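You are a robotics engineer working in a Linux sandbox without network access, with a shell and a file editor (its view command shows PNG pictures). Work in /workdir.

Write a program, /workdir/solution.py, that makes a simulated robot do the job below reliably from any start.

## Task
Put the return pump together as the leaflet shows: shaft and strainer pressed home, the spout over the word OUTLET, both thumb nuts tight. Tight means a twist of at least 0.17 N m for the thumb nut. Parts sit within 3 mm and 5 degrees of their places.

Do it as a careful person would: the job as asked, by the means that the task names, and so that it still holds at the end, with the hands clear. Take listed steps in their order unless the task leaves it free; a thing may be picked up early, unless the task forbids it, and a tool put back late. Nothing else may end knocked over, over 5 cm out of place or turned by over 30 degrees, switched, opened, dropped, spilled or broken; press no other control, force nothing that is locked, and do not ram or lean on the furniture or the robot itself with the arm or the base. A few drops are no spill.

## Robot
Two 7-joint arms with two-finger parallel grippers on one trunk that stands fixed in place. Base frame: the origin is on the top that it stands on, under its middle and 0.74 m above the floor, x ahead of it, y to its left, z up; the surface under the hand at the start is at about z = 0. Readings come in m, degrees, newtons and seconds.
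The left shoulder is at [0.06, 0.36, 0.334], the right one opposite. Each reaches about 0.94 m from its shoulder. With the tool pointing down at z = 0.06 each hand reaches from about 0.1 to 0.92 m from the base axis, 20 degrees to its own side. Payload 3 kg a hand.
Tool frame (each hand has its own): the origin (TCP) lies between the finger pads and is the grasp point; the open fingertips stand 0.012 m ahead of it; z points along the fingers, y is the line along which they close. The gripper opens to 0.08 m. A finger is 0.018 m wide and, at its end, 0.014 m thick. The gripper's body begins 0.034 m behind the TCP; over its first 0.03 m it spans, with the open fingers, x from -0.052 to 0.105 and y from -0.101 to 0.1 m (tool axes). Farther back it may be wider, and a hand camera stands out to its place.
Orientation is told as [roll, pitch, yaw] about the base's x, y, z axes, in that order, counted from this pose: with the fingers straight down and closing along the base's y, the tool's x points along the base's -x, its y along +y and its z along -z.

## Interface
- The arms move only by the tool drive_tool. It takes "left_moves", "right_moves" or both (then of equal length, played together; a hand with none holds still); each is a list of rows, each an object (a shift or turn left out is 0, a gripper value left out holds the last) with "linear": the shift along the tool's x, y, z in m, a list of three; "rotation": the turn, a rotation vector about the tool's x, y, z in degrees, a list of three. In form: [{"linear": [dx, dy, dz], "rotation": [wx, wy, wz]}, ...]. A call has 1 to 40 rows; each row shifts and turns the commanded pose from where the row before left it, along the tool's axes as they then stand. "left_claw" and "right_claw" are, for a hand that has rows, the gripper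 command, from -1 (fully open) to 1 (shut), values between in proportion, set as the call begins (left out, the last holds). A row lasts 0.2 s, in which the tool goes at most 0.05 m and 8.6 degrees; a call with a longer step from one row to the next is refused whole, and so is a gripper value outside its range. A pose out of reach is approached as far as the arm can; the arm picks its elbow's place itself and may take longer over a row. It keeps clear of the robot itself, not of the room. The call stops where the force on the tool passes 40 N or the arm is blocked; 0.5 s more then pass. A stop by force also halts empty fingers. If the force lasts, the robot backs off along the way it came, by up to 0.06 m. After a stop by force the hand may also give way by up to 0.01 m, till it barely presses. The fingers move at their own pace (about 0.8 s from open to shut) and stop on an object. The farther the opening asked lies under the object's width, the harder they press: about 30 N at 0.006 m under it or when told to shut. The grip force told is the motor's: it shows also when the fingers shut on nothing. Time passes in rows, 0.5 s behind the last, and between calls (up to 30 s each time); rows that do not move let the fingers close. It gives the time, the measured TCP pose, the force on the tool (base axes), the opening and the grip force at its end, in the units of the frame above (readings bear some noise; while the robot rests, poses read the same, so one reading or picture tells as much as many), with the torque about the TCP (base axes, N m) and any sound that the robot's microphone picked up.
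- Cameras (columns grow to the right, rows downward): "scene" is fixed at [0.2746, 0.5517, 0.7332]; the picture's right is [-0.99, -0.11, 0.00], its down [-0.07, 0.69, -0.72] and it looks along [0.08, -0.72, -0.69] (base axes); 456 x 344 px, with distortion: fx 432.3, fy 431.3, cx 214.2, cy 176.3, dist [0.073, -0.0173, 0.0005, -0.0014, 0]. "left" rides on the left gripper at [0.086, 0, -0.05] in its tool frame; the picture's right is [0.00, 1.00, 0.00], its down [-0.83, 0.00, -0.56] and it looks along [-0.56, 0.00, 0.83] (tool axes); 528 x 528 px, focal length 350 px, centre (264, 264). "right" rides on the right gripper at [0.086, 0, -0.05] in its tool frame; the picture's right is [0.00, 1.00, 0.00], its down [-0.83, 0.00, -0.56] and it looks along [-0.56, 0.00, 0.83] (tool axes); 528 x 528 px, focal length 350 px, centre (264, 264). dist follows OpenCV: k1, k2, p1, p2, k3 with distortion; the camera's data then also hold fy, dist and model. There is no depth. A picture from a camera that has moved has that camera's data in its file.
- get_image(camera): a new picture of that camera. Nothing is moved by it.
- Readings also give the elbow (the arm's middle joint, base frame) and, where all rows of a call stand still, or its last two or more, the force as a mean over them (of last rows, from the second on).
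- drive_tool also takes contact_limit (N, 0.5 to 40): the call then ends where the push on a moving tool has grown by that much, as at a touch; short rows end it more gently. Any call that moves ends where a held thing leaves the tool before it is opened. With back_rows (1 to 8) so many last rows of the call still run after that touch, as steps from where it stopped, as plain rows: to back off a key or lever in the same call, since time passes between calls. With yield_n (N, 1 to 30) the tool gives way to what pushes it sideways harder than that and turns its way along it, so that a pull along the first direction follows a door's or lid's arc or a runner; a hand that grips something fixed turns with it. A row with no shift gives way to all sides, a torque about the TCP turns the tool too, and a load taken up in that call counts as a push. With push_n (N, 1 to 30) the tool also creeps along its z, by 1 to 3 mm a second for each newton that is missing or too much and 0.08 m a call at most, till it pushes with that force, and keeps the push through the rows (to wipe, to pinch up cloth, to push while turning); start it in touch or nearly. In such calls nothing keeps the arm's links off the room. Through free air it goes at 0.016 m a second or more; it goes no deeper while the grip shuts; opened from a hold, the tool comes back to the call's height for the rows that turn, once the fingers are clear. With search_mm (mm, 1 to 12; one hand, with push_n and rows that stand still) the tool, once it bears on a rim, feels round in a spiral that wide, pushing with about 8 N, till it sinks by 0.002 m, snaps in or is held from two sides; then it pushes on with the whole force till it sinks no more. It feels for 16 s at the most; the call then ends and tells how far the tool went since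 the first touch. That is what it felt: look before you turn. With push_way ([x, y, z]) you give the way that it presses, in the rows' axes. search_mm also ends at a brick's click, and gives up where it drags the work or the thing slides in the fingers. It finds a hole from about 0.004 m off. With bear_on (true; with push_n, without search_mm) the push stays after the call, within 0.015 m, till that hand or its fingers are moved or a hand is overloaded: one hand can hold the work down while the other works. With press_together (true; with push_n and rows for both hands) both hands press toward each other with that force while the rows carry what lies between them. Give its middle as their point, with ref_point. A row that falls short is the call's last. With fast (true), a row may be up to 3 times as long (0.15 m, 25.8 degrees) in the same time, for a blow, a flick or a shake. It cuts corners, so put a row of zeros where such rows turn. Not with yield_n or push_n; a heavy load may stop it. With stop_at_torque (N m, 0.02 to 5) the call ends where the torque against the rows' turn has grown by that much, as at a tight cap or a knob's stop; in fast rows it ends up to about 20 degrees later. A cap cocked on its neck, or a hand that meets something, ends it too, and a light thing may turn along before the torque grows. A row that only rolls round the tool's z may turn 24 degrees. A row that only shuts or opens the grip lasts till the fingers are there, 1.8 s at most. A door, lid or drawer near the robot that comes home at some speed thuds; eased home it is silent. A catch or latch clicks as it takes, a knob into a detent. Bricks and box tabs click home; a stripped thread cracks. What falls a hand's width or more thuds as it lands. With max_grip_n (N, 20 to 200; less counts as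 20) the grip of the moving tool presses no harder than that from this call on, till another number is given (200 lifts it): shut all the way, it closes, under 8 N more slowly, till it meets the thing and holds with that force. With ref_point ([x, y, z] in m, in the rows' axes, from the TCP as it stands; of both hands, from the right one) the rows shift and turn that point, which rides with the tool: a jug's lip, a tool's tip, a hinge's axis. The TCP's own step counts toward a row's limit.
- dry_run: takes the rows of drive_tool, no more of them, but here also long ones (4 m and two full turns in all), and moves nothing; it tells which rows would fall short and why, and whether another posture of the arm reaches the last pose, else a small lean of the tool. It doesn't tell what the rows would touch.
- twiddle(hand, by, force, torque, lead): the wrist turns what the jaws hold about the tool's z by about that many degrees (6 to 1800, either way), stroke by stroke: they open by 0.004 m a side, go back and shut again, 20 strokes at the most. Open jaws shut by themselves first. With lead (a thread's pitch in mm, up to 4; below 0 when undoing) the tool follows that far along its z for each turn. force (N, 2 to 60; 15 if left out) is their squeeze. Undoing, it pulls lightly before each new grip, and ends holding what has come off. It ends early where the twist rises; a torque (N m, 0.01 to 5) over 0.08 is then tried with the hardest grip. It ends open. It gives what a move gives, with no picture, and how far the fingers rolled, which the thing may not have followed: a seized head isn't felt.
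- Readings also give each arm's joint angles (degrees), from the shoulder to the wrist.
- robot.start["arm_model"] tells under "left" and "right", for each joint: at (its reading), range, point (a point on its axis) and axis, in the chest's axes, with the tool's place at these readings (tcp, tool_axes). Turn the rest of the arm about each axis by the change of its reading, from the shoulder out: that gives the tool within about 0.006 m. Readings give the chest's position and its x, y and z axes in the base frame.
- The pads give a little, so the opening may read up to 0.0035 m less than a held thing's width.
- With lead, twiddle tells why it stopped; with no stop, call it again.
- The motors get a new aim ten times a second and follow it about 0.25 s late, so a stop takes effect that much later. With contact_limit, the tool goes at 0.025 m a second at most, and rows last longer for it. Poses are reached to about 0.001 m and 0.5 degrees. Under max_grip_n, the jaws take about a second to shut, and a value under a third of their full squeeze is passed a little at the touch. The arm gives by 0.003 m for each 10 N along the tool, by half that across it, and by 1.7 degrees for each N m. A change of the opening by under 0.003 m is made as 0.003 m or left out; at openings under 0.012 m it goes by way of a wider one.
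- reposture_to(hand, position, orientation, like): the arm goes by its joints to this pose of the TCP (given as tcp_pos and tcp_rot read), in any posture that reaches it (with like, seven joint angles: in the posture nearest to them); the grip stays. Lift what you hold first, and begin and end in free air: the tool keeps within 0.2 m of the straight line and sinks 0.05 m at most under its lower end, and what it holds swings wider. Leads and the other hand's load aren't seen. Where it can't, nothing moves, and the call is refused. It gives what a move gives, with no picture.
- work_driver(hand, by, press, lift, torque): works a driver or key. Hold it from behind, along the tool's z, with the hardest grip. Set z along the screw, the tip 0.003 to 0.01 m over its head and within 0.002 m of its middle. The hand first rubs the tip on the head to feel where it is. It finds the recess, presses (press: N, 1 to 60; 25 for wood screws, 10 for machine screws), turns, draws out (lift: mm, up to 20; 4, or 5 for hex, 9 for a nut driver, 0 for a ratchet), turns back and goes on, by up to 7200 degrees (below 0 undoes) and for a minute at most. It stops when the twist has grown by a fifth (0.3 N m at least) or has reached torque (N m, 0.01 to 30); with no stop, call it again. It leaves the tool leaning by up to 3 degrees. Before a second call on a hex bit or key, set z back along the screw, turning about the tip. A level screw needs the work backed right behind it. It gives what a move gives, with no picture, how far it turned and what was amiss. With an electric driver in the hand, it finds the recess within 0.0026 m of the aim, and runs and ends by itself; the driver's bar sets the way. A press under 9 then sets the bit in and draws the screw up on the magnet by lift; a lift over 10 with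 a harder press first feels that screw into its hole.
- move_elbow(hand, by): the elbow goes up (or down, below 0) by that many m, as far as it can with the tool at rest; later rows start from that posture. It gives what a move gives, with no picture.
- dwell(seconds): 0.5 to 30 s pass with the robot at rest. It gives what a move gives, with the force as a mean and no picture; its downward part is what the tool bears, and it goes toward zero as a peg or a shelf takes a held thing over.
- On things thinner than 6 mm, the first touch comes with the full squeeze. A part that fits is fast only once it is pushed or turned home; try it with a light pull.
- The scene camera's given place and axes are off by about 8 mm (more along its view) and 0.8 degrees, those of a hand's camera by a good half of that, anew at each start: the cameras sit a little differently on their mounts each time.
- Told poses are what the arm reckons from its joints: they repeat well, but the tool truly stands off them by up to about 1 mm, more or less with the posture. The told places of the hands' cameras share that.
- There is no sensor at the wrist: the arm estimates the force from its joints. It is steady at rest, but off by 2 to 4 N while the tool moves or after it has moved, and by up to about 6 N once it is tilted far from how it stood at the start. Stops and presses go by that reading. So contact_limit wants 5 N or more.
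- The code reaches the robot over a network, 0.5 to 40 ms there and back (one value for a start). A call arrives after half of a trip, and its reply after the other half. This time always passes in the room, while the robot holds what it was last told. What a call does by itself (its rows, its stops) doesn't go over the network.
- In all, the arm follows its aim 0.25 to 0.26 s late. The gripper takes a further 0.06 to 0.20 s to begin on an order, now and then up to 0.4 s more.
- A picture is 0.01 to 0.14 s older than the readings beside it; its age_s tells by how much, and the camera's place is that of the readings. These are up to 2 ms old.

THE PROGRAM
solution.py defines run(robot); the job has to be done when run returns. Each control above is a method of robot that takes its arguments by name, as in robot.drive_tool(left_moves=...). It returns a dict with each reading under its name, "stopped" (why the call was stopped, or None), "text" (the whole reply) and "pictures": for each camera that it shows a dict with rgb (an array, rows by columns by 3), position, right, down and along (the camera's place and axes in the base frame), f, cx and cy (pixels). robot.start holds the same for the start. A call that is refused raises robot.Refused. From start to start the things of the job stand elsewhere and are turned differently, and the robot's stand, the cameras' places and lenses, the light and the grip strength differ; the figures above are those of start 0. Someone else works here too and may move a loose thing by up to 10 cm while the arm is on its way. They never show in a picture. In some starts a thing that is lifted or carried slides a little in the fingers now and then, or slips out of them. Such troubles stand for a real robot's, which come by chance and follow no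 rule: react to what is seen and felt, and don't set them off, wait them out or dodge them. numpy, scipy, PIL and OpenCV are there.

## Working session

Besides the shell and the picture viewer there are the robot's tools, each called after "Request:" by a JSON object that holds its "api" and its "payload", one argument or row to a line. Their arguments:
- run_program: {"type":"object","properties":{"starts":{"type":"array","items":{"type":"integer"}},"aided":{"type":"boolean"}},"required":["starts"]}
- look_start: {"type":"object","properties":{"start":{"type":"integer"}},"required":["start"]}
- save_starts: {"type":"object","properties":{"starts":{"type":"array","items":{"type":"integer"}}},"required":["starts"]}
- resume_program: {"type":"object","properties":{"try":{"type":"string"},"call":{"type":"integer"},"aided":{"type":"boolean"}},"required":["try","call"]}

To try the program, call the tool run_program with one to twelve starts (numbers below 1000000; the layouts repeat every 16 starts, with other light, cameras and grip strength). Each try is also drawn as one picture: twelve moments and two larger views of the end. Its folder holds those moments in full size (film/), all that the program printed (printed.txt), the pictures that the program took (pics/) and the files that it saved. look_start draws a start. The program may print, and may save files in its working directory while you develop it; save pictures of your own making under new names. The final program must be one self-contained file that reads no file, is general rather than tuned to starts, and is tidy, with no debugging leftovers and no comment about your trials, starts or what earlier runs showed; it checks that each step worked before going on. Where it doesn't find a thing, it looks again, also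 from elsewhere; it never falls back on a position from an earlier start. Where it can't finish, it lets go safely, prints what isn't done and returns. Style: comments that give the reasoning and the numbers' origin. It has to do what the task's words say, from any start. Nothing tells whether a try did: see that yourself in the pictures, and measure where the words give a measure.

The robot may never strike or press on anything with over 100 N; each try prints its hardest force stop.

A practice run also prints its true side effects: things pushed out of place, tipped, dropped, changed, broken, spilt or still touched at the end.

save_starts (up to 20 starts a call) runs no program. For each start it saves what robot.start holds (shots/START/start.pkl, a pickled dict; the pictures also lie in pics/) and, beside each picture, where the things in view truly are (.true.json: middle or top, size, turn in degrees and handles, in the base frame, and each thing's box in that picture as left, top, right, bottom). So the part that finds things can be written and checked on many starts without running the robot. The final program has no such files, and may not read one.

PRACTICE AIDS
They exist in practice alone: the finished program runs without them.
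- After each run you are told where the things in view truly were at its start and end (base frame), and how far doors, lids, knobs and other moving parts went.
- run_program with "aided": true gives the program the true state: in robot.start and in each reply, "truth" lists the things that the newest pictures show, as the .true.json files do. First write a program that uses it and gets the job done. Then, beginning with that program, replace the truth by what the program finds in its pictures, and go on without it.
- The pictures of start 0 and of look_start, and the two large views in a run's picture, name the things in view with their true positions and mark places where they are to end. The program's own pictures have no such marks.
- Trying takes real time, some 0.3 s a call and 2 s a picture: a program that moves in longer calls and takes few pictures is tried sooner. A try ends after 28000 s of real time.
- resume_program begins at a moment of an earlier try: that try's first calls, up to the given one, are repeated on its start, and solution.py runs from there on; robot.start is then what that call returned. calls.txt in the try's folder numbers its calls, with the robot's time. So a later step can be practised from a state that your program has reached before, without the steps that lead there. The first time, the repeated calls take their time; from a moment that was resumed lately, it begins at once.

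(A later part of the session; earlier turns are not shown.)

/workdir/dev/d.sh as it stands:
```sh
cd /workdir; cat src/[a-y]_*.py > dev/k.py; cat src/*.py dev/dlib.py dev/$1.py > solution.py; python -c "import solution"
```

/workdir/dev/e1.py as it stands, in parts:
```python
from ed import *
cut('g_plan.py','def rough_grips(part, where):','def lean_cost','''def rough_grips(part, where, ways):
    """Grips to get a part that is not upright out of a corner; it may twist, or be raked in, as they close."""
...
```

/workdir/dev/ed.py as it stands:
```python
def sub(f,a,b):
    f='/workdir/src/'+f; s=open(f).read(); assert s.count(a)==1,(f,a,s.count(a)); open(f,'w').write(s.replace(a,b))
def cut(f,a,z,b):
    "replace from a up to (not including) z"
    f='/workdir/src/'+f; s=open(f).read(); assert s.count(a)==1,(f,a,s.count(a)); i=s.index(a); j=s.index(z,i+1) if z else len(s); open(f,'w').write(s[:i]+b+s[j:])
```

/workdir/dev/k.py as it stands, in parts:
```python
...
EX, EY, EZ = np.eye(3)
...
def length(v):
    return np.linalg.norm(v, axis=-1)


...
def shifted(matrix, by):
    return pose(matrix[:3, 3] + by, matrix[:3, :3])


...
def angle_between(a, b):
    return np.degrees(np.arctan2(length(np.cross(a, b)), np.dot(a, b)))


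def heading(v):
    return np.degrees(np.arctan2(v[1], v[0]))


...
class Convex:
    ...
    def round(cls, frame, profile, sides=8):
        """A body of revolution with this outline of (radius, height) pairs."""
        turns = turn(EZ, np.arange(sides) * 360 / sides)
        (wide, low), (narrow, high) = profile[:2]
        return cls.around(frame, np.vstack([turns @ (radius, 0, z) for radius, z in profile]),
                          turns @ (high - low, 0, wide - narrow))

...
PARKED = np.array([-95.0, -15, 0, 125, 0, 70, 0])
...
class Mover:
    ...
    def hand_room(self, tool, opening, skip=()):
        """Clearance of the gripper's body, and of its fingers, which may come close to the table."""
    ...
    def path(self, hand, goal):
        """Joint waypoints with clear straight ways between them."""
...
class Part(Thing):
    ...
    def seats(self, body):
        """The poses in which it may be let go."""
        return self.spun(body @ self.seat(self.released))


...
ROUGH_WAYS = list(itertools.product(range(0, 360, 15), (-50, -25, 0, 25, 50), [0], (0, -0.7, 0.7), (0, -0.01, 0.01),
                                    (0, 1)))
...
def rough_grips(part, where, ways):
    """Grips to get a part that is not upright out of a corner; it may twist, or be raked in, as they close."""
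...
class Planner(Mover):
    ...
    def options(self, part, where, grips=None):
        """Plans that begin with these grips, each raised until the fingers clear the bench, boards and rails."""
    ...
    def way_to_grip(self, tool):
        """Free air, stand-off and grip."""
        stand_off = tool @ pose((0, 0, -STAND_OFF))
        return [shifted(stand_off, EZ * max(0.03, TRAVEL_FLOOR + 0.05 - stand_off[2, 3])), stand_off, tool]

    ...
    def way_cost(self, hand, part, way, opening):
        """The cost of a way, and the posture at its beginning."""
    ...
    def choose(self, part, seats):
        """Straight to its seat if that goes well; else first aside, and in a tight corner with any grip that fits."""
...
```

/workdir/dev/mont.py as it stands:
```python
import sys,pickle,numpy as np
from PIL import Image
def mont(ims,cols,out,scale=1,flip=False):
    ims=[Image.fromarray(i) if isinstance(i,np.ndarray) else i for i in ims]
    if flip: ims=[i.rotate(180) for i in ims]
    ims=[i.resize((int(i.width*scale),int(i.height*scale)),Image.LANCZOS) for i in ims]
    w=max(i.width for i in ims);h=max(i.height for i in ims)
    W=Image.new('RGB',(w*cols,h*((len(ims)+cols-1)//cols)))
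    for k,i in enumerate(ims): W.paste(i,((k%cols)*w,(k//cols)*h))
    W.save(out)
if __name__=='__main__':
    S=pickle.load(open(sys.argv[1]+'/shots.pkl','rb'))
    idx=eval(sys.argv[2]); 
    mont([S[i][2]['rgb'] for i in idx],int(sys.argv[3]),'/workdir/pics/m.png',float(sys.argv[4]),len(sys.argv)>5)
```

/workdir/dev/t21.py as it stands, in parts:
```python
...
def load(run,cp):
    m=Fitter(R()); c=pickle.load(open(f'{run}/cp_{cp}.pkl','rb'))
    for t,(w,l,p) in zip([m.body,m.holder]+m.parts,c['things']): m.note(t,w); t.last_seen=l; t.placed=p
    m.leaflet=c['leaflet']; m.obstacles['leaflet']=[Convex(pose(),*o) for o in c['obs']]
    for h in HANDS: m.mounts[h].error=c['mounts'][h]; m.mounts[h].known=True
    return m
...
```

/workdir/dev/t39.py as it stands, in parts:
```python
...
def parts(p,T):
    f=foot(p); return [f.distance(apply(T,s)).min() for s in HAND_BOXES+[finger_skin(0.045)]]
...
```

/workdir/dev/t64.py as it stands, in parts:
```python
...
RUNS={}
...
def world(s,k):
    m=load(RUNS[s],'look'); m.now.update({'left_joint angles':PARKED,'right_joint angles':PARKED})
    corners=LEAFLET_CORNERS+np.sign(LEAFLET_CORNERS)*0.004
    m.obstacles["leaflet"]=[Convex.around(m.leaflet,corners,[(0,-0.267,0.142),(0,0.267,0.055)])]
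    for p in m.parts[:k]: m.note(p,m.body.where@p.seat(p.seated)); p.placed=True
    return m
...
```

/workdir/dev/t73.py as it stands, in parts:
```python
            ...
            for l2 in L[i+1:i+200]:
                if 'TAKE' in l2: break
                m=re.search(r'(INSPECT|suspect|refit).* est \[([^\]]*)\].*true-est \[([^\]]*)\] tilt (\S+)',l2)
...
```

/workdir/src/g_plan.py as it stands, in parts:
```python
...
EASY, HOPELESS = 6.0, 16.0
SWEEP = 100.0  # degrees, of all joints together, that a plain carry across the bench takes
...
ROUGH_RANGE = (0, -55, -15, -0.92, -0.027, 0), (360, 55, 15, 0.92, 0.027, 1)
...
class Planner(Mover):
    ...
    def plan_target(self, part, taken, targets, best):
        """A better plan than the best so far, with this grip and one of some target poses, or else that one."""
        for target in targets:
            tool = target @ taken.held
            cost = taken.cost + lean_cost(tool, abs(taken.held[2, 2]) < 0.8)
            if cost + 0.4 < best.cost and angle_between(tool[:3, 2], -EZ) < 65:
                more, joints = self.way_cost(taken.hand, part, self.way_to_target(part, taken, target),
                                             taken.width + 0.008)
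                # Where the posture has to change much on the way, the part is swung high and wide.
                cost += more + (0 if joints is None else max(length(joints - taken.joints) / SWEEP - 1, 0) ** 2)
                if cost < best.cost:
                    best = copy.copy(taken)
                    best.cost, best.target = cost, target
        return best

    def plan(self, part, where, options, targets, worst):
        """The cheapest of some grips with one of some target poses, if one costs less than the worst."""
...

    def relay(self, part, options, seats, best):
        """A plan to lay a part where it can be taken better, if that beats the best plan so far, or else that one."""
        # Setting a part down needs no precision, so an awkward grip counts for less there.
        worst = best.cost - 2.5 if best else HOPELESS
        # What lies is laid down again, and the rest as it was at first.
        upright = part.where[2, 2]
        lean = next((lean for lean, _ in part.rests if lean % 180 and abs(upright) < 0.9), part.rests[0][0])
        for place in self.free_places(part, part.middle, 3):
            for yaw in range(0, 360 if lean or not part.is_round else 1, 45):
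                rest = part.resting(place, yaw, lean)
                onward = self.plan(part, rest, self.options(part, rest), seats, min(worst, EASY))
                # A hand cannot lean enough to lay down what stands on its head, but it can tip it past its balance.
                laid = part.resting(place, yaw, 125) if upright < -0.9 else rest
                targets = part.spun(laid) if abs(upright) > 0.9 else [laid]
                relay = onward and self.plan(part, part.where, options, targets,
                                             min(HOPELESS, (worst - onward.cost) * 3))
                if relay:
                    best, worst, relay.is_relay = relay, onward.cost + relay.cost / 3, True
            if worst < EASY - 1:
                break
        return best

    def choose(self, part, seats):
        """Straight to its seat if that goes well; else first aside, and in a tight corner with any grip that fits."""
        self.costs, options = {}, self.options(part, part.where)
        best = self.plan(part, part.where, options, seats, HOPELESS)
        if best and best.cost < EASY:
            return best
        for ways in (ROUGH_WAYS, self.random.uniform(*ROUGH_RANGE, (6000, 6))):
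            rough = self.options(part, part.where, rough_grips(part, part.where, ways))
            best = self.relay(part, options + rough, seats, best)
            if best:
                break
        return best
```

Request:
{"api": "run_program", "payload": {
  "starts": [203,205,212,209,201,204,211,214,215,216,217,218],
  "aided": true
}}

```text
start 203: the program ran to its end; ended at 1682 s after 1113 calls; force stops 0; side effects: none; picture: runs/077_start203/film.png
truly, at the start (base frame, m): impeller middle [0.468, -0.223, 0.033], turned -6.0 degrees; orange seal ring middle [0.246, 0.218, 0.021], turned -79.0 degrees; ceramic shaft middle [0.228, 0.309, 0.051], turned -79.0 degrees; thumb nut middle [0.206, -0.078, 0.013], turned -158.0 degrees; thumb nut middle [0.265, -0.286, 0.013], turned -90.0 degrees; intake strainer middle [0.23, -0.519, 0.018], turned 178.0 degrees; leaflet middle [0.642, -0.2, 0.133], turned -94.0 degrees
truly, at the end (base frame, m): blue pump cover middle [0.274, -0.12, 0.109], turned -90.0 degrees; thumb nut middle [0.29, -0.074, 0.111], turned 75.0 degrees; thumb nut middle [0.29, -0.166, 0.111], turned -104.0 degrees; intake strainer middle [0.29, -0.12, 0.138], turned 23.0 degrees; leaflet middle [0.642, -0.2, 0.133], turned -94.0 degrees; pump parts holder middle [0.239, 0.252, 0.014], turned -79.0 degrees
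impeller: the left hand did not arrive: stopped in row 1 (left hand): the held thing left the tool; the commanded pose is now the measured one
cover: the left hand did not arrive: stopped in row 8 (left hand): the held thing left the tool; the commanded pose is now the measured one
cover: the left hand did not arrive: stopped in row 6 (left hand): the held thing left the tool; the commanded pose is now the measured one
strainer: the right hand did not arrive: stopped in row 8 (right hand): the held thing left the tool; the commanded pose is now the measured one
strainer: the right hand did not arrive: stopped in row 4 (right hand): the held thing left the tool; the commanded pose is now the measured one
done

start 205: the program ran to its end; ended at 1359 s after 923 calls; force stops 0; side effects: none; picture: runs/077_start205/film.png
truly, at the start (base frame, m): impeller middle [0.258, 0.355, 0.033], turned 124.0 degrees; orange seal ring middle [0.184, 0.492, 0.021], turned -129.0 degrees; blue pump cover middle [0.251, -0.29, 0.021], turned -99.0 degrees; ceramic shaft middle [0.242, 0.565, 0.051], turned -129.0 degrees; thumb nut middle [0.415, 0.064, 0.013], turned 104.0 degrees; intake strainer middle [0.375, -0.112, 0.018], turned 34.0 degrees; leaflet middle [0.591, 0.268, 0.133], turned -97.0 degrees
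truly, at the end (base frame, m): orange seal ring middle [0.291, 0.18, 0.086], turned -153.0 degrees; blue pump cover middle [0.275, 0.18, 0.109], turned -90.0 degrees; thumb nut middle [0.29, 0.134, 0.111], turned -149.0 degrees; thumb nut middle [0.29, 0.226, 0.111], turned 27.0 degrees; intake strainer middle [0.291, 0.179, 0.138], turned -30.0 degrees; leaflet middle [0.591, 0.268, 0.133], turned -97.0 degrees; pump parts holder middle [0.206, 0.52, 0.014], turned -128.0 degrees
done

start 212: the program ran to its end; ended at 1548 s after 1038 calls; force stops 0; side effects: none; picture: runs/077_start212/film.png
truly, at the start (base frame, m): impeller middle [0.221, 0.069, 0.033], turned -158.0 degrees; orange seal ring middle [0.128, 0.135, 0.021], turned -83.0 degrees; blue pump cover middle [0.144, -0.094, 0.021], turned 12.0 degrees; ceramic shaft middle [0.117, 0.227, 0.051], turned -83.0 degrees; thumb nut middle [0.203, -0.211, 0.013], turned 101.0 degrees; thumb nut middle [0.216, -0.279, 0.013], turned 35.0 degrees; intake strainer middle [0.35, -0.423, 0.018], turned 14.0 degrees; leaflet middle [0.65, -0.04, 0.133], turned -82.0 degrees
truly, at the end (base frame, m): blue pump cover middle [0.275, -0.12, 0.109], turned -90.0 degrees; thumb nut middle [0.29, -0.166, 0.111], turned -132.0 degrees; thumb nut middle [0.29, -0.074, 0.111], turned -127.0 degrees; intake strainer middle [0.291, -0.12, 0.138], turned 135.0 degrees; leaflet middle [0.65, -0.04, 0.133], turned -82.0 degrees; pump parts holder middle [0.124, 0.169, 0.014], turned -83.0 degrees
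impeller: it does not show on its seat
first thumb nut: the right hand did not arrive: stopped in row 8 (right hand): the held thing left the tool; the commanded pose is now the measured one
strainer: the right hand did not arrive: stopped in row 5 (right hand): the held thing left the tool; the commanded pose is now the measured one
strainer: the right hand did not arrive: stopped in row 7 (right hand): the held thing left the tool; the commanded pose is now the measured one
done

start 209: the program ran to its end; ended at 1327 s after 917 calls; force stops 1, the hardest at 40 N; side effects: none; picture: runs/077_start209/film.png
truly, at the start (base frame, m): impeller middle [0.459, 0.158, 0.033], turned 159.0 degrees; orange seal ring middle [0.12, 0.164, 0.021], turned -106.0 degrees; blue pump cover middle [0.392, -0.161, 0.021], turned 116.0 degrees; ceramic shaft middle [0.146, 0.254, 0.051], turned -106.0 degrees; thumb nut middle [0.248, -0.341, 0.013], turned 43.0 degrees; thumb nut middle [0.398, -0.494, 0.013], turned -46.0 degrees; intake strainer middle [0.224, -0.225, 0.018], turned 157.0 degrees; leaflet middle [0.578, -0.157, 0.133], turned -91.0 degrees
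truly, at the end (base frame, m): blue pump cover middle [0.274, -0.021, 0.109], turned -90.0 degrees; thumb nut middle [0.29, -0.066, 0.111], turned -152.0 degrees; thumb nut middle [0.29, 0.026, 0.111], turned 77.0 degrees; intake strainer middle [0.29, -0.021, 0.138], turned -45.0 degrees; leaflet middle [0.578, -0.157, 0.133], turned -91.0 degrees; pump parts holder middle [0.13, 0.198, 0.014], turned -106.0 degrees
done

start 201: the program ran to its end; ended at 1461 s after 950 calls; force stops 0; side effects: none; picture: runs/077_start201/film.png
truly, at the start (base frame, m): impeller middle [0.118, -0.134, 0.033], turned 90.0 degrees; blue pump cover middle [0.287, -0.634, 0.021], turned -84.0 degrees; thumb nut middle [0.423, -0.126, 0.013], turned -90.0 degrees; thumb nut middle [0.24, -0.372, 0.013], turned -4.0 degrees; intake strainer middle [0.372, -0.494, 0.018], turned 12.0 degrees; leaflet middle [0.653, -0.169, 0.133], turned -100.0 degrees
truly, at the end (base frame, m): impeller middle [0.29, -0.22, 0.073], turned -22.0 degrees; blue pump cover middle [0.274, -0.22, 0.109], turned -91.0 degrees; ceramic shaft middle [0.29, -0.22, 0.071], turned -59.0 degrees; thumb nut middle [0.29, -0.266, 0.111], turned -98.0 degrees; thumb nut middle [0.29, -0.174, 0.111], turned 75.0 degrees; intake strainer middle [0.29, -0.22, 0.138], turned -30.0 degrees; leaflet middle [0.653, -0.169, 0.133], turned -100.0 degrees; pump parts holder middle [0.157, 0.111, 0.014], turned -77.0 degrees
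impeller: the left hand did not arrive: stopped in row 8 (left hand): the held thing left the tool; the commanded pose is now the measured one
done

start 204: the program ran to its end; ended at 1213 s after 876 calls; force stops 0; side effects: none; picture: runs/077_start204/film.png
truly, at the start (base frame, m): impeller middle [0.121, 0.223, 0.033], turned 70.0 degrees; orange seal ring middle [0.256, 0.188, 0.021], turned -124.0 degrees; blue pump cover middle [0.236, -0.506, 0.021], turned -141.0 degrees; thumb nut middle [0.176, 0.056, 0.013], turned 164.0 degrees; thumb nut middle [0.279, -0.16, 0.013], turned -127.0 degrees; intake strainer middle [0.125, -0.114, 0.018], turned -16.0 degrees; leaflet middle [0.557, 0.056, 0.133], turned -111.0 degrees
truly, at the end (base frame, m): blue pump cover middle [0.275, -0.02, 0.109], turned -90.0 degrees; thumb nut middle [0.29, 0.026, 0.111], turned 46.0 degrees; thumb nut middle [0.29, -0.066, 0.111], turned -119.0 degrees; intake strainer middle [0.291, -0.02, 0.138], turned 21.0 degrees; leaflet middle [0.557, 0.056, 0.133], turned -111.0 degrees; pump parts holder middle [0.275, 0.217, 0.014], turned -124.0 degrees
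done

start 211: the program ran to its end; ended at 1529 s after 1033 calls; force stops 0; side effects: none; picture: runs/077_start211/film.png
truly, at the start (base frame, m): impeller middle [0.294, 0.348, 0.033], turned -131.0 degrees; orange seal ring middle [0.153, 0.472, 0.021], turned -116.0 degrees; blue pump cover middle [0.294, -0.034, 0.021], turned 11.0 degrees; thumb nut middle [0.369, -0.19, 0.013], turned 103.0 degrees; thumb nut middle [0.27, -0.142, 0.013], turned 19.0 degrees; intake strainer middle [0.191, -0.249, 0.018], turned 74.0 degrees
truly, at the end (base frame, m): orange seal ring middle [0.29, 0.18, 0.086], turned 17.0 degrees; blue pump cover middle [0.275, 0.18, 0.109], turned -90.0 degrees; thumb nut middle [0.29, 0.134, 0.111], turned -138.0 degrees; thumb nut middle [0.29, 0.226, 0.111], turned -39.0 degrees; intake strainer middle [0.291, 0.18, 0.138], turned 134.0 degrees; leaflet middle [0.512, 0.311, 0.133], turned -85.0 degrees; pump parts holder middle [0.168, 0.504, 0.014], turned -117.0 degrees
first thumb nut: it does not go onto its seat
strainer: the left hand did not arrive: stopped in row 15 (left hand): the held thing left the tool; the commanded pose is now the measured one
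done

start 214: the program ran to its end; ended at 620 s after 353 calls; force stops 0; side effects: none; picture: runs/077_start214/film.png
truly, at the start (base frame, m): impeller middle [0.341, 0.344, 0.033], turned 67.0 degrees; orange seal ring middle [0.109, 0.509, 0.021], turned -74.0 degrees; blue pump cover middle [0.215, -0.058, 0.021], turned 116.0 degrees; ceramic shaft middle [0.084, 0.599, 0.051], turned -74.0 degrees; thumb nut middle [0.368, 0.276, 0.013], turned 126.0 degrees; thumb nut middle [0.339, 0.104, 0.013], turned -36.0 degrees; intake strainer middle [0.109, -0.053, 0.018], turned 175.0 degrees; leaflet middle [0.552, 0.276, 0.133], turned -92.0 degrees; pump parts holder middle [0.099, 0.543, 0.014], turned -74.0 degrees
truly, at the end (base frame, m): impeller middle [0.24, 0.23, 0.074], turned 79.0 degrees; orange seal ring middle [0.241, 0.231, 0.086], turned -87.0 degrees; blue pump cover middle [0.225, 0.229, 0.109], turned -90.0 degrees; ceramic shaft middle [0.24, 0.23, 0.071], turned 169.0 degrees; thumb nut middle [0.368, 0.276, 0.013], turned 126.0 degrees; thumb nut middle [0.339, 0.104, 0.013], turned -36.0 degrees; intake strainer middle [0.109, -0.053, 0.018], turned 175.0 degrees; leaflet middle [0.552, 0.276, 0.133], turned -92.0 degrees
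first thumb nut: no grip on it is in reach
first thumb nut: no grip on it is in reach
first thumb nut: no grip on it is in reach
first thumb nut: no grip on it is in reach
first thumb nut: no grip on it is in reach
first thumb nut: no grip on it is in reach
first thumb nut: no grip on it is in reach
first thumb nut: no grip on it is in reach
first thumb nut: no grip on it is in reach
first thumb nut: no grip on it is in reach
first thumb nut: no grip on it is in reach
FAILED Trouble('the first thumb nut could not be fitted')
['first thumb nut not fitted', 'second thumb nut not fitted', 'strainer not fitted', 'first thumb nut not tight', 'second thumb nut not tight']

start 215: the program ran to its end; ended at 1511 s after 1025 calls; force stops 0; side effects: none; picture: runs/077_start215/film.png
truly, at the start (base frame, m): impeller middle [0.28, 0.238, 0.033], turned 44.0 degrees; orange seal ring middle [0.373, 0.315, 0.021], turned -104.0 degrees; blue pump cover middle [0.19, -0.033, 0.021], turned -95.0 degrees; ceramic shaft middle [0.396, 0.405, 0.051], turned -104.0 degrees; thumb nut middle [0.25, -0.134, 0.013], turned 48.0 degrees; thumb nut middle [0.162, 0.083, 0.013], turned 65.0 degrees; intake strainer middle [0.28, -0.051, 0.018], turned -111.0 degrees; leaflet middle [0.518, 0.004, 0.133], turned -73.0 degrees; pump parts holder middle [0.382, 0.349, 0.014], turned -104.0 degrees
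truly, at the end (base frame, m): blue pump cover middle [0.274, 0.079, 0.109], turned -90.0 degrees; thumb nut middle [0.29, 0.126, 0.111], turned 62.0 degrees; thumb nut middle [0.29, 0.034, 0.111], turned -127.0 degrees; intake strainer middle [0.291, 0.079, 0.138], turned -103.0 degrees; leaflet middle [0.518, 0.004, 0.133], turned -73.0 degrees; pump parts holder middle [0.382, 0.349, 0.014], turned -104.0 degrees
seal ring: the right hand did not arrive: stopped in row 6 (right hand): the held thing left the tool; the commanded pose is now the measured one
second thumb nut: the right hand did not arrive: stopped in row 7 (right hand): the held thing left the tool; the commanded pose is now the measured one
done

start 216: the program ran to its end; ended at 1376 s after 964 calls; force stops 0; side effects: none; picture: runs/077_start216/film.png
truly, at the start (base frame, m): impeller middle [0.072, 0.196, 0.033], turned -87.0 degrees; orange seal ring middle [0.185, 0.201, 0.021], turned -75.0 degrees; blue pump cover middle [0.341, -0.436, 0.021], turned -163.0 degrees; thumb nut middle [0.158, -0.215, 0.013], turned 54.0 degrees; thumb nut middle [0.355, -0.187, 0.013], turned 105.0 degrees; intake strainer middle [0.338, -0.129, 0.018], turned -6.0 degrees; leaflet middle [0.553, -0.038, 0.133], turned -70.0 degrees
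truly, at the end (base frame, m): blue pump cover middle [0.274, -0.019, 0.109], turned -90.0 degrees; thumb nut middle [0.29, -0.066, 0.111], turned -130.0 degrees; thumb nut middle [0.29, 0.026, 0.111], turned 54.0 degrees; intake strainer middle [0.291, -0.019, 0.138], turned -45.0 degrees; leaflet middle [0.553, -0.038, 0.133], turned -70.0 degrees; pump parts holder middle [0.176, 0.235, 0.014], turned -75.0 degrees
cover: the right hand did not arrive: stopped in row 5 (right hand): the held thing left the tool; the commanded pose is now the measured one
cover: the fingers did not get hold of it
strainer: the right arm did not arrive: None
done

start 217: the program ran to its end; ended at 1277 s after 849 calls; force stops 0; side effects: none; picture: runs/077_start217/film.png
truly, at the start (base frame, m): impeller middle [0.118, -0.134, 0.033], turned 90.0 degrees; orange seal ring middle [0.166, 0.077, 0.021], turned -77.0 degrees; blue pump cover middle [0.287, -0.634, 0.021], turned -84.0 degrees; thumb nut middle [0.423, -0.126, 0.013], turned -90.0 degrees; thumb nut middle [0.24, -0.372, 0.013], turned -4.0 degrees; intake strainer middle [0.372, -0.494, 0.018], turned 12.0 degrees; leaflet middle [0.653, -0.169, 0.133], turned -100.0 degrees
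truly, at the end (base frame, m): impeller middle [0.29, -0.22, 0.075], turned 179.0 degrees; blue pump cover middle [0.274, -0.22, 0.109], turned -90.0 degrees; ceramic shaft middle [0.29, -0.22, 0.071], turned -44.0 degrees; thumb nut middle [0.29, -0.174, 0.111], turned 59.0 degrees; thumb nut middle [0.29, -0.266, 0.111], turned -89.0 degrees; intake strainer middle [0.291, -0.22, 0.138], turned -29.0 degrees; leaflet middle [0.653, -0.169, 0.133], turned -100.0 degrees; pump parts holder middle [0.157, 0.111, 0.014], turned -77.0 degrees
done

start 218: the program ran to its end; ended at 1269 s after 857 calls; force stops 0; side effects: none; picture: runs/077_start218/film.png
truly, at the start (base frame, m): orange seal ring middle [0.268, 0.167, 0.021], turned -70.0 degrees; blue pump cover middle [0.362, -0.246, 0.021], turned 170.0 degrees; ceramic shaft middle [0.236, 0.254, 0.051], turned -70.0 degrees; thumb nut middle [0.235, -0.33, 0.013], turned 140.0 degrees; thumb nut middle [0.256, -0.389, 0.013], turned -138.0 degrees; intake strainer middle [0.237, -0.255, 0.018], turned 132.0 degrees; leaflet middle [0.563, 0.057, 0.133], turned -81.0 degrees
truly, at the end (base frame, m): blue pump cover middle [0.274, -0.02, 0.109], turned -90.0 degrees; thumb nut middle [0.29, -0.066, 0.111], turned -146.0 degrees; thumb nut middle [0.29, 0.026, 0.111], turned 64.0 degrees; intake strainer middle [0.29, -0.021, 0.138], turned -12.0 degrees; leaflet middle [0.563, 0.057, 0.133], turned -81.0 degrees; pump parts holder middle [0.256, 0.199, 0.014], turned -69.0 degrees
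done
```

```bash
cd /workdir/dev && grep -n "PLAN" ../runs/077_start214/log.txt | cut -c1-150 | head -8; grep -h "PLAN first" ../runs/0[4-7]*_start{6,22,38,102,118,134}/log.txt 2>/dev/null | cut -c1-150; cat > t74.py <<'E'
from t21 import *
import k
m=load('../runs/077_start214','3'); m.now.update({'left_joint angles':PARKED,'right_joint angles':PARKED})
print('leaflet',m.leaflet[:2,3],heading(m.leaflet[:3,0]),m.body.middle)
for p in m.nuts:
    print(p.name,p.middle,heading(p.where[:3,2]),angle_between(p.where[:3,2],EZ))
p=m.nuts[0]
for sweep in (100,1e4):
    k.SWEEP=sweep; t=time.time(); pl=m.choose(p,p.seats(m.body.where)); print(sweep,pl and (pl.cost,pl.hand,pl.is_relay),time.time()-t)
m.costs={}
for name,opts in (('centring',m.options(p,p.where)),('rough',m.options(p,p.where,rough_grips(p,p.where,ROUGH_WAYS)))):
    out=[]
    for o in opts:
        w=m.way_to_grip(p.where@o.held); c,j=m.way_cost(o.hand,p,w,o.opening)
        out.append((o.cost+c,o.cost,o.hand,min(m.hand_room(t,o.opening,[p.name]) for t in (w[1],shifted(w[2],EZ*0.002),shifted(w[2],EZ*0.04)))))
    print(name,len(out),'with hand room',sum(o[3]>0.0015 for o in out),[(round(a,1),round(b,1),h,round(r,3)) for a,b,h,r in sorted(out)[:6]])
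E
python t74.py; python - <<'E'
import pickle,cv2,sys
sys.path.insert(0,'/workdir/dev')
from mont import mont
S=pickle.load(open('/workdir/runs/077_start214/shots.pkl','rb'))
mont([s[1]['rgb'] for s in S[-3:]],3,'/workdir/pics/m.png')
E
```

```text
12:62 79 PLAN shaft [ 83.8 599.2  50.4] (np.float64(2.8), 'left', 'tilt', 45, 'camera up', 'w', 6, '', '', array([240.1, 229.2,  30.2]))
39:119 190 PLAN impeller [341.2 343.5  33.1] (np.float64(1.5), 'right', 'tilt', 0, 'camera up', 'w', 38, '', '', array([240.1, 229.2,  42.3]))
81:181 286 PLAN seal ring [108.8 509.4  20.2] (np.float64(7.0), 'left', 'tilt', 45, 'camera up', 'w', 5, '', '', array([240.1, 229.2, 113.7]))
97:216 343 PLAN cover [214.9 -59.4  20.9] (np.float64(1.3), 'right', 'tilt', 15, 'camera up', 'w', 29, '', '', array([240.1, 229.2,  88.7]))
121:258 406 PLAN first thumb nut [338.6 103.1  12.5] None
127:267 427 PLAN first thumb nut [338.4 102.9  12.8] None
133:276 449 PLAN first thumb nut [338.5 103.   12.7] None
139:286 470 PLAN first thumb nut [339.1 103.   12.7] None
260 410 PLAN first thumb nut [339.8 104.1  12.3] (np.float64(1.0), 'right', 'tilt', 90, 'camera down', 'w', 25, '', 'relay', array([337. ,  47. ,  12.
287 443 PLAN first thumb nut [324.9  38.2  10.8] (np.float64(5.5), 'left', 'tilt', 30, 'camera down', 'w', 25, '', '', array([241.1, 275.7,  99. ]))
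299 468 PLAN first thumb nut [338.7 104.6  12.7] (np.float64(1.1), 'right', 'tilt', 90, 'camera down', 'w', 25, '', 'relay', array([337. ,  47. ,  12.
327 506 PLAN first thumb nut [326.4  32.2  12.4] (np.float64(4.4), 'left', 'tilt', 60, 'camera down', 'w', 25, '', '', array([239.8, 276.2,  99.5]))
282 463 PLAN first thumb nut [337.9 103.3  12.8] (np.float64(1.1), 'right', 'tilt', 90, 'camera up', 'w', 25, '', 'relay', array([337. ,  47. ,  12.4]
310 501 PLAN first thumb nut [325.3  32.5  12.4] (np.float64(4.4), 'left', 'tilt', 60, 'camera down', 'w', 25, '', '', array([239.4, 275.2, 100.1]))
279 459 PLAN first thumb nut [338.1 103.2  12.5] (np.float64(1.1), 'right', 'tilt', 90, 'camera down', 'w', 25, '', 'relay', array([337. ,  47. ,  12.
308 500 PLAN first thumb nut [324.9  32.3  12.4] (np.float64(4.4), 'left', 'tilt', 60, 'camera down', 'w', 25, '', '', array([239.6, 275.3,  99.8]))
263 416 PLAN first thumb nut [339.5 105.2  12.5] (np.float64(1.1), 'right', 'tilt', 90, 'camera up', 'w', 25, '', 'relay', array([337. ,  47. ,  12.4]
291 455 PLAN first thumb nut [326.5  32.1  12.4] (np.float64(4.3), 'left', 'tilt', 60, 'camera down', 'w', 25, '', '', array([241. , 277.2,  99.7]))
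leaflet [0.55423046 0.27520418] -92.37546618478001 [0.24007358 0.22917798 0.05144403]
first thumb nut [0.33860376 0.10306813 0.01252215] 143.96152838533212 90.25009800483133
second thumb nut [0.36835904 0.27506164 0.01234008] -53.75183147613399 90.24133465907407
100 None 6.331219434738159
10000.0 (np.float64(1.0909335005010186), 'right', True) 2.977997064590454
centring 36 with hand room 10 [(np.float64(0.3), np.float64(0.1), 'right', np.float64(0.012)), (np.float64(0.4), np.float64(0.0), 'right', np.float64(0.012)), (np.float64(0.5), np.float64(0.1), 'left', np.float64(0.012)), (np.float64(1.1), np.float64(0.2), 'left', np.float64(0.013)), (np.float64(1.3), np.float64(0.2), 'right', np.float64(0.013)), (np.float64(1.6), np.float64(0.0), 'left', np.float64(0.012))]
rough 2576 with hand room 1086 [(np.float64(1.1), np.float64(1.0), 'right', np.float64(0.013)), (np.float64(1.9), np.float64(1.7), 'right', np.float64(0.013)), (np.float64(2.1), np.float64(1.2), 'left', np.float64(0.012)), (np.float64(2.1), np.float64(1.7), 'right', np.float64(0.012)), (np.float64(2.1), np.float64(1.0), 'left', np.float64(0.013)), (np.float64(2.1), np.float64(1.2), 'left', np.float64(0.004))]
```

View /workdir/pics/m.png

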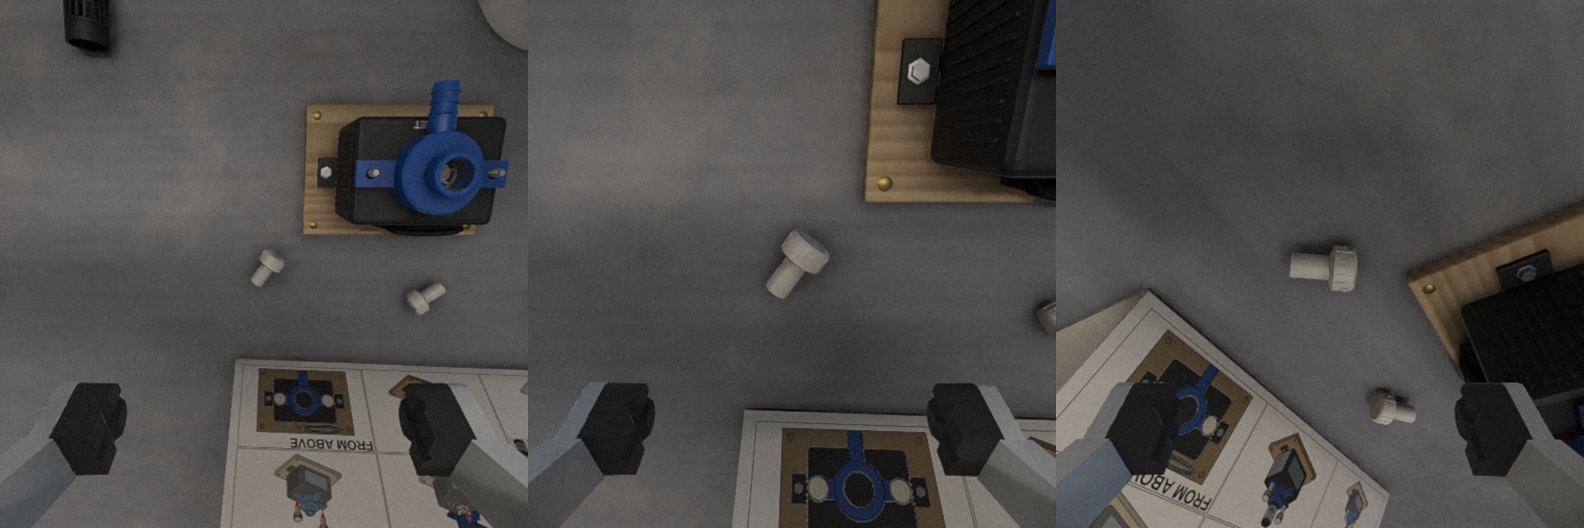

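```bash
cd /workdir/dev && python - <<'E'
from ed import *
sub('g_plan.py',"""                cost += more + (0 if joints is None else max(length(joints - taken.joints) / SWEEP - 1, 0) ** 2)
""","""                cost += more + (0 if joints is None else np.clip(length(joints - taken.joints) / SWEEP - 1, 0, 2))
""")
sub('g_plan.py',"""    def relay(self, part, options, seats, best):
        \"\"\"A plan to lay a part where it can be taken better, if that beats the best plan so far, or else that one.\"\"\"
""","""    def relay(self, part, options, seats, best, bearable):
        \"\"\"A plan to lay a part where it can be taken at a bearable cost, if that beats the best plan, or else that.\"\"\"
""")
sub('g_plan.py',"seats, min(worst, EASY))","seats, min(worst, bearable))")
cut('g_plan.py',"        for ways in (ROUGH_WAYS, self.random","        return best\n\n",'''        for ways, bearable in ((ROUGH_WAYS, EASY), (self.random.uniform(*ROUGH_RANGE, (6000, 6)), 2 * EASY)):
            options += self.options(part, part.where, rough_grips(part, part.where, ways))
            best = self.relay(part, options, seats, best, bearable)
            if best:
                break
''')
E
sh d.sh x5; awk 'length>120' ../src/*.py; tail -32 ../src/g_plan.py; cat > t75.py <<'E'
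# plans for every part from the first look of many runs
from t64 import *
import t64
runs=[r for r in sorted(glob.glob('../runs/07[0347]_start*')) if glob.glob(r+'/cp_look.pkl')]
for r in runs[int(sys.argv[1])::2]:
    s=int(r.split('start')[1])%16; RUNS[s]=r; out=[]
    for k in range(7):
        m=world(s,k); p=m.parts[k]
        if p.where is None: out.append('  ?  '); continue
        t=time.time(); pl=m.choose(p,p.seats(m.body.where)); t=time.time()-t
        out.append(f"{pl.cost:4.1f}{'r' if pl.is_relay else ' '}" if pl else 'NONE ')
        if t>25: out[-1]+=f'({t:.0f}s)'
    print(f'{s:2d}',r[8:],*out,flush=True)
E
(python t75.py 0 > r0.txt 2>&1 & python t75.py 1 > r1.txt 2>&1; wait); sort -n r0.txt r1.txt
```

```text
        # What lies is laid down again, and the rest as it was at first.
        upright = part.where[2, 2]
        lean = next((lean for lean, _ in part.rests if lean % 180 and abs(upright) < 0.9), part.rests[0][0])
        for place in self.free_places(part, part.middle, 3):
            for yaw in range(0, 360 if lean or not part.is_round else 1, 45):
                rest = part.resting(place, yaw, lean)
                onward = self.plan(part, rest, self.options(part, rest), seats, min(worst, bearable))
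                # A hand cannot lean enough to lay down what stands on its head, but it can tip it past its balance.
                laid = part.resting(place, yaw, 125) if upright < -0.9 else rest
                targets = part.spun(laid) if abs(upright) > 0.9 else [laid]
                relay = onward and self.plan(part, part.where, options, targets,
                                             min(HOPELESS, (worst - onward.cost) * 3))
                if relay:
                    best, worst, relay.is_relay = relay, onward.cost + relay.cost / 3, True
            if worst < EASY - 1:
                break
        return best

    def choose(self, part, seats):
        """Straight to its seat if that goes well; else first aside, and in a tight corner with any grip that fits."""
        self.costs, options = {}, self.options(part, part.where)
        best = self.plan(part, part.where, options, seats, HOPELESS)
        if best and best.cost < EASY:
            return best
        for ways, bearable in ((ROUGH_WAYS, EASY), (self.random.uniform(*ROUGH_RANGE, (6000, 6)), 2 * EASY)):
            options += self.options(part, part.where, rough_grips(part, part.where, ways))
            best = self.relay(part, options, seats, best, bearable)
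            if best:
                break
        return best
Still running in the background as job /tmp/bash_jobs.1000/4c6aff547cc0 (pid 21060).
```

```bash
cd /workdir/dev && sort -n r0.txt r1.txt
```

```text
 0 070_start112  1.7   1.4   3.5   1.5   2.2r  5.0   5.7r
 0 073_start128  1.6   1.4   3.5   1.5   2.2r  5.0   5.4r
 0 074_start144  1.7   1.4   3.5   1.4   2.3r  5.0   5.4r
 1 070_start113  2.0   1.1   3.3   1.1   2.7r  1.9r  2.5r
 1 073_start129  2.1   1.1   3.4   0.7   2.9r  1.9r  2.4r
 1 074_start145  2.1   1.1   3.4   0.8   2.8r  1.9r  2.5r
 1 077_start209  2.1   1.1   3.3   1.1   2.7r  1.9r  2.4r
 2 070_start114  2.1   2.4   2.8   3.5   4.8  10.7r  2.5 
 2 073_start130  2.1   2.4   2.9   3.4  11.6r  2.7   2.5 
 3 070_start115  2.3   1.6   8.8   0.8   3.4   2.3   3.1 
 3 073_start131  2.4   1.6  11.4r  0.8   3.9   2.3   3.1 
 3 077_start211  2.4   1.6  11.3r  0.8   5.8   2.8   3.1 
 4 070_start116  2.0   1.7   3.4   0.8   2.4r  5.4r  2.5 
 4 073_start132  1.8   1.7   3.4   0.8   5.7r  2.5r  2.5 
 4 077_start212  2.1   1.7   3.4   0.9   2.7r  5.2r  2.5 
 5 070_start117  2.8   1.2   3.4   0.8   7.5r  3.4   2.7 
 5 073_start133  3.2   1.2   3.4   0.8   7.7r  3.3   2.7 
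 6 070_start102  3.0   1.5   7.0   1.6   1.1r  3.0r  3.9r
 6 070_start118  3.0   1.5   6.9   1.6   1.1r  3.0r  3.9r
 6 074_start134  2.8   1.5   6.8   1.5   1.1r  3.0r  3.8r
 6 077_start214  2.9   1.5   7.0   1.6   1.1r  3.0r  3.0r
 7 070_start119  1.3   1.2   2.9   1.0   8.1r(27s)  5.2   4.9r
 7 074_start135  1.1   1.2   2.9   0.9   1.0r  8.5r(29s)  5.0r
 7 077_start215  1.1   1.2   2.9   0.9   1.0r  9.0r(29s)  4.8r
 8 070_start120  2.9   2.6   3.1   1.3   2.6r(33s)  3.0   2.7r
 8 074_start136  3.0   2.6   3.0   1.3   4.1   1.7r  2.7r
 8 077_start216  3.1   3.0   3.0   1.3   4.1   1.7r  2.6r
 9 070_start121  2.1   1.6   3.8   1.7   7.9r(26s)  4.4   2.6 
 9 074_start137  2.1   1.6   3.8   1.7   2.5   8.1r  2.6 
 9 077_start201  2.1   1.6   3.8   1.7   8.2r  3.9   2.6 
 9 077_start217  2.2   1.6   3.8   1.7   2.5   8.0r(25s)  2.6 
10 073_start122  0.9   1.6   2.8   0.6   2.5r  4.2   5.1r
10 074_start138  0.7   1.6   2.8   0.7   2.3r  4.2   7.0 
10 077_start218  0.6   1.5   2.8   0.7   4.4   5.3   5.3r
11 073_start123  1.8   1.3   3.4   3.8   8.1r  2.7r  5.2r(28s)
11 074_start139  1.8   1.3   3.4   4.0   8.3r  2.7r  5.2r(29s)
11 077_start203  1.9   1.3   3.4   3.9   8.2r  2.9r  5.2r(30s)
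12 073_start124  0.9   2.7   2.6   2.0   3.0r  5.4r  1.1r
12 074_start140  0.6   2.6   2.6   2.1   5.0r  2.9r  1.1r
12 077_start204  0.9   2.6   2.6   2.2   5.0r  3.0r  1.1r
13 070_start109  2.2   1.6   7.3   2.2   2.5r  2.8r  2.4 
13 073_start125  2.2   1.6   7.3   2.2   2.7r  3.1r  2.5 
13 074_start141  2.2   1.6   6.1   2.2   2.8r  2.5r  2.5 
13 077_start205  2.3   1.6   6.1   2.2   2.8r  2.6r  2.4 
14 073_start126  1.8   1.2   2.8   1.0   2.6r  3.9r  2.7r
14 074_start142  1.8   1.2   2.9   1.0   3.3r  3.3r  2.8r
15 073_start127  1.4   2.9   3.4   0.7   4.8r(33s)  2.6   2.5 
15 074_start143  1.3   3.8   3.4   0.7   4.7r(34s)  2.4   2.5 
```

```bash
cd /workdir/dev && sed -i "s/if 'TAKE' in l2: break/if 'TAKE' in l2 and true is not None: break/" t73.py && python t73.py 077; echo; grep -n -B14 -A3 "fingers did not get hold" ../runs/077_start216/log.txt | cut -c1-170; echo; grep -n "ENTER\|inhand\|PRESS\|TROUBLE\|PLAN" ../runs/077_start211/log.txt | sed -n '/first thumb/,/second thumb/p' | cut -c1-190 | head -40
```

```text
cover 077_start216 91 carried 16 at 1.00 off line 18 from stop 18 tilt 0 row 5
cover 077_start203 98 carried 16 at 0.15 off line 7 from stop 15 tilt 0 row 6
cover 077_start203 121 carried 16 at 1.00 off line 21 from stop 21 tilt 0 row 8
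impeller 077_start203 116 carried 1 at 0.00 off line 2 from stop 3 tilt 0 row 1
impeller 077_start201 194 carried 103 at 0.00 off line 156 from stop 233 tilt 82 row 8
nut 077_start215 85 carried 10 at 1.00 off line 81 from stop 81 tilt 78 row 7
nut 077_start212 106 carried 142 at 1.00 off line 84 from stop 84 tilt 78 row 8
ring 077_start215 118 carried 69 at 0.63 off line 15 from stop 29 tilt 18 row 6
strainer 077_start212 67 carried 9 at 0.00 off line 8 from stop 16 tilt 90 row 5
strainer 077_start203 93 carried 208 at 1.00 off line 72 from stop 72 tilt 90 row 8
strainer 077_start203 111 carried 27 at 0.00 off line 116 from stop 129 tilt 90 row 4
strainer 077_start211 128 carried 235 at 0.67 off line 42 from stop 87 tilt 90 row 15
strainer 077_start212 135 carried 123 at 1.00 off line 153 from stop 153 tilt 90 row 7

101-251 386   refit cover 0.9 est [ 342.2 -437.2   21.1] tilt 0.0 | true-est [-1.2  1.2 -0.1] tilt 0 z [0.0, 0.042] shot 32
102-253 392   shut right 0.0278 [ 346.9 -452.8   41.1]
103-256 395     !  right [ 346.6 -453.    91. ] F ('inst', [1.4, 0.1, -2.3]) T 0.06 gap 0.0 stopped in row 5 (right hand): the held thing left the tool; the commanded pos
104-256 395   TAKE gap 0.0
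105-256 395 TROUBLE cover the right hand did not arrive: stopped in row 5 (right hand): the held thing left the tool; the commanded pose is now the measured one ['take', 
106-261 399   onpump cover 1 0.0 [-0.  0. -0.] est [274.5 -20.4 108.7] tilt 0.0 | true-est [  89.5 -425.6  -87.7] tilt 0 z [0.0, 0.042] shot 33
107-261 399   suspect est [ 364.9 -446.7   20.9] tilt 0.0 | true-est [-0.9  0.7  0.1] tilt 0 z [0.0, 0.042] shot 33
108-267 406   refit cover 0.95 est [ 364.9 -446.9   20.7] tilt 0.0 | true-est [-0.9  0.9  0.3] tilt 0 z [0.0, 0.042] shot 35
109-267 406   INSPECT cover 0.95 est [ 364.9 -446.9   20.7] tilt 0.0 | true-est [-0.9  0.9  0.3] tilt 0 z [0.0, 0.042] shot 35
110-267 406 PLAN cover [ 364.9 -446.9   20.7] (np.float64(1.0), 'right', 'tilt', 15, 'camera up', 'w', 29, '', '', array([290.5, -20.4,  87.8]))
111-270 409   refit cover 0.96 est [ 364.9 -447.2   20.9] tilt 0.0 | true-est [-0.9  1.2  0.1] tilt 0 z [0.0, 0.042] shot 36
112-274 412   refit cover 0.94 est [ 365.  -448.5   20.9] tilt 0.0 | true-est [-1.  -0.5  0.1] tilt 0 z [0.0, 0.042] shot 37
113-276 418   shut right 0.0 [ 375.9 -460.5   40.2]
114-277 419   TAKE gap 0.047
115:277 419 TROUBLE cover the fingers did not get hold of it ['take', 'take']
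116-279 421 PLAN cover [ 365.  -448.5   20.9] (np.float64(0.9), 'right', 'tilt', 15, 'camera up', 'w', 29, '', '', array([290.5, -20.4,  87.8]))
117-282 425   refit cover 0.06 est [ 365.9 -447.7   20.9] tilt 0.0 | true-est [  7.1 -54.3   0.1] tilt 0 z [0.0, 0.042] shot 38
118-285 427   onpump cover 1 0.0 [ 0.  0. -0.] est [274.5 -20.4 108.7] tilt 0.0 | true-est [  98.5 -481.6  -87.7] tilt 0 z [0.0, 0.042] shot 39

139:330 524 PLAN first thumb nut [ 270.  -141.4   12.4] (np.float64(6.6), 'left', 'tilt', 60, 'camera down', 'w', 25, '', '', array([290. , 226.1,  99.6]))
151:364 581   inhand 1 0.46 est [285.4 219.3 129.2] tilt 0.1 | true-est [1.6 2.7 6.8] tilt 27 z [0.113, 0.16] moved(tool) [-0.5 -0.1  9.2] [-0. -0.  0.] pump [ 1.2  0.5 -0.2] shot 40
154:373 601   inhand 2 0.4 est [291.  228.6 129.4] tilt 8.1 | true-est [-4.  -6.6  6.6] tilt 27 z [0.113, 0.16] moved(tool) [ 6.1  0.1 -2.7] [-0.1  8.   0.1] pump [ 1.2  0.5 -0.2] shot 41
159:377 607   ENTER True aside [ 3.  -1.8] F [0.2 0.2 5.1] level 100.6 off [ 2.8 -1.8]
168:385 617   ENTER False aside [0. 0.] F [-1.7 -1.   9.3] level 102.9 off [0.4 0.4]
177:393 626   ENTER False aside [-0.5 -0.7] F [-1.6  0.2  9.6] level 102.2 off [-0.2 -1.3]
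186:401 635   ENTER False aside [-1.  0.] F [ 0.4 -1.7  9.5] level 102.1 off [-1.3 -0.6]
187:403 637   inhand 1 0.46 est [284.5 217.3 129.4] tilt 10.4 | true-est [2.5 4.7 4.6] tilt 27 z [0.111, 0.158] moved(tool) [-5.3 -0.3 12.9] [ -0.  -10.3   0. ] pump [ 1.3  0.5 -0. ] shot 42
189:411 655   inhand 2 0.62 est [290.7 227.5 128.7] tilt 7.8 | true-est [-3.7 -5.5  5.3] tilt 27 z [0.111, 0.158] moved(tool) [ 4.   0.1 -1.9] [ 0.   7.9 -0. ] pump [ 1.3  0.5 -0. ] shot 43
194:415 661   ENTER True aside [ 3.  -1.8] F [0.1 1.5 0.8] level 99.3 off [ 3.2 -1.4]
200:420 668   ENTER True aside [0. 0.] F [-0.5 -0.6  0.7] level 99.4 off [-0.5 -0.2]
205:424 673   PRESS False level 95.3
206:425 675 TROUBLE first thumb nut it does not go onto its seat ['mount']
219:452 715 PLAN first thumb nut [415.6 -20.1  10.8] (np.float64(4.7), 'left', 'tilt', 30, 'camera down', 'w', 25, '', '', array([290. , 226.1,  99.6]))
229:476 746   inhand 1 0.84 est [290.  225.6 133.5] tilt 1.2 | true-est [-0.   0.4 -0.5] tilt 1 z [0.114, 0.151] moved(tool) [0.2 0.2 0.1] [-0.  -1.3  0. ] pump [ 1.1  0.7 -0.2] shot 50
239:485 759   ENTER True aside [-3.  -1.8] F [5.8 1.8 1.7] level 99.5 off [-0.3 -1.5]
247:492 767   ENTER True aside [0. 0.] F [-0.8 -0.8  0.8] level 100.9 off [ 0.1 -0.4]
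252:496 773   PRESS True level 99.8
342:597 939 PLAN second thumb nut [ 369.4 -191.4   10.8] (np.float64(2.7), 'left', 'tilt', 60, 'camera up', 'w', 25, '', '', array([289.9, 134.1,  99.6]))
```

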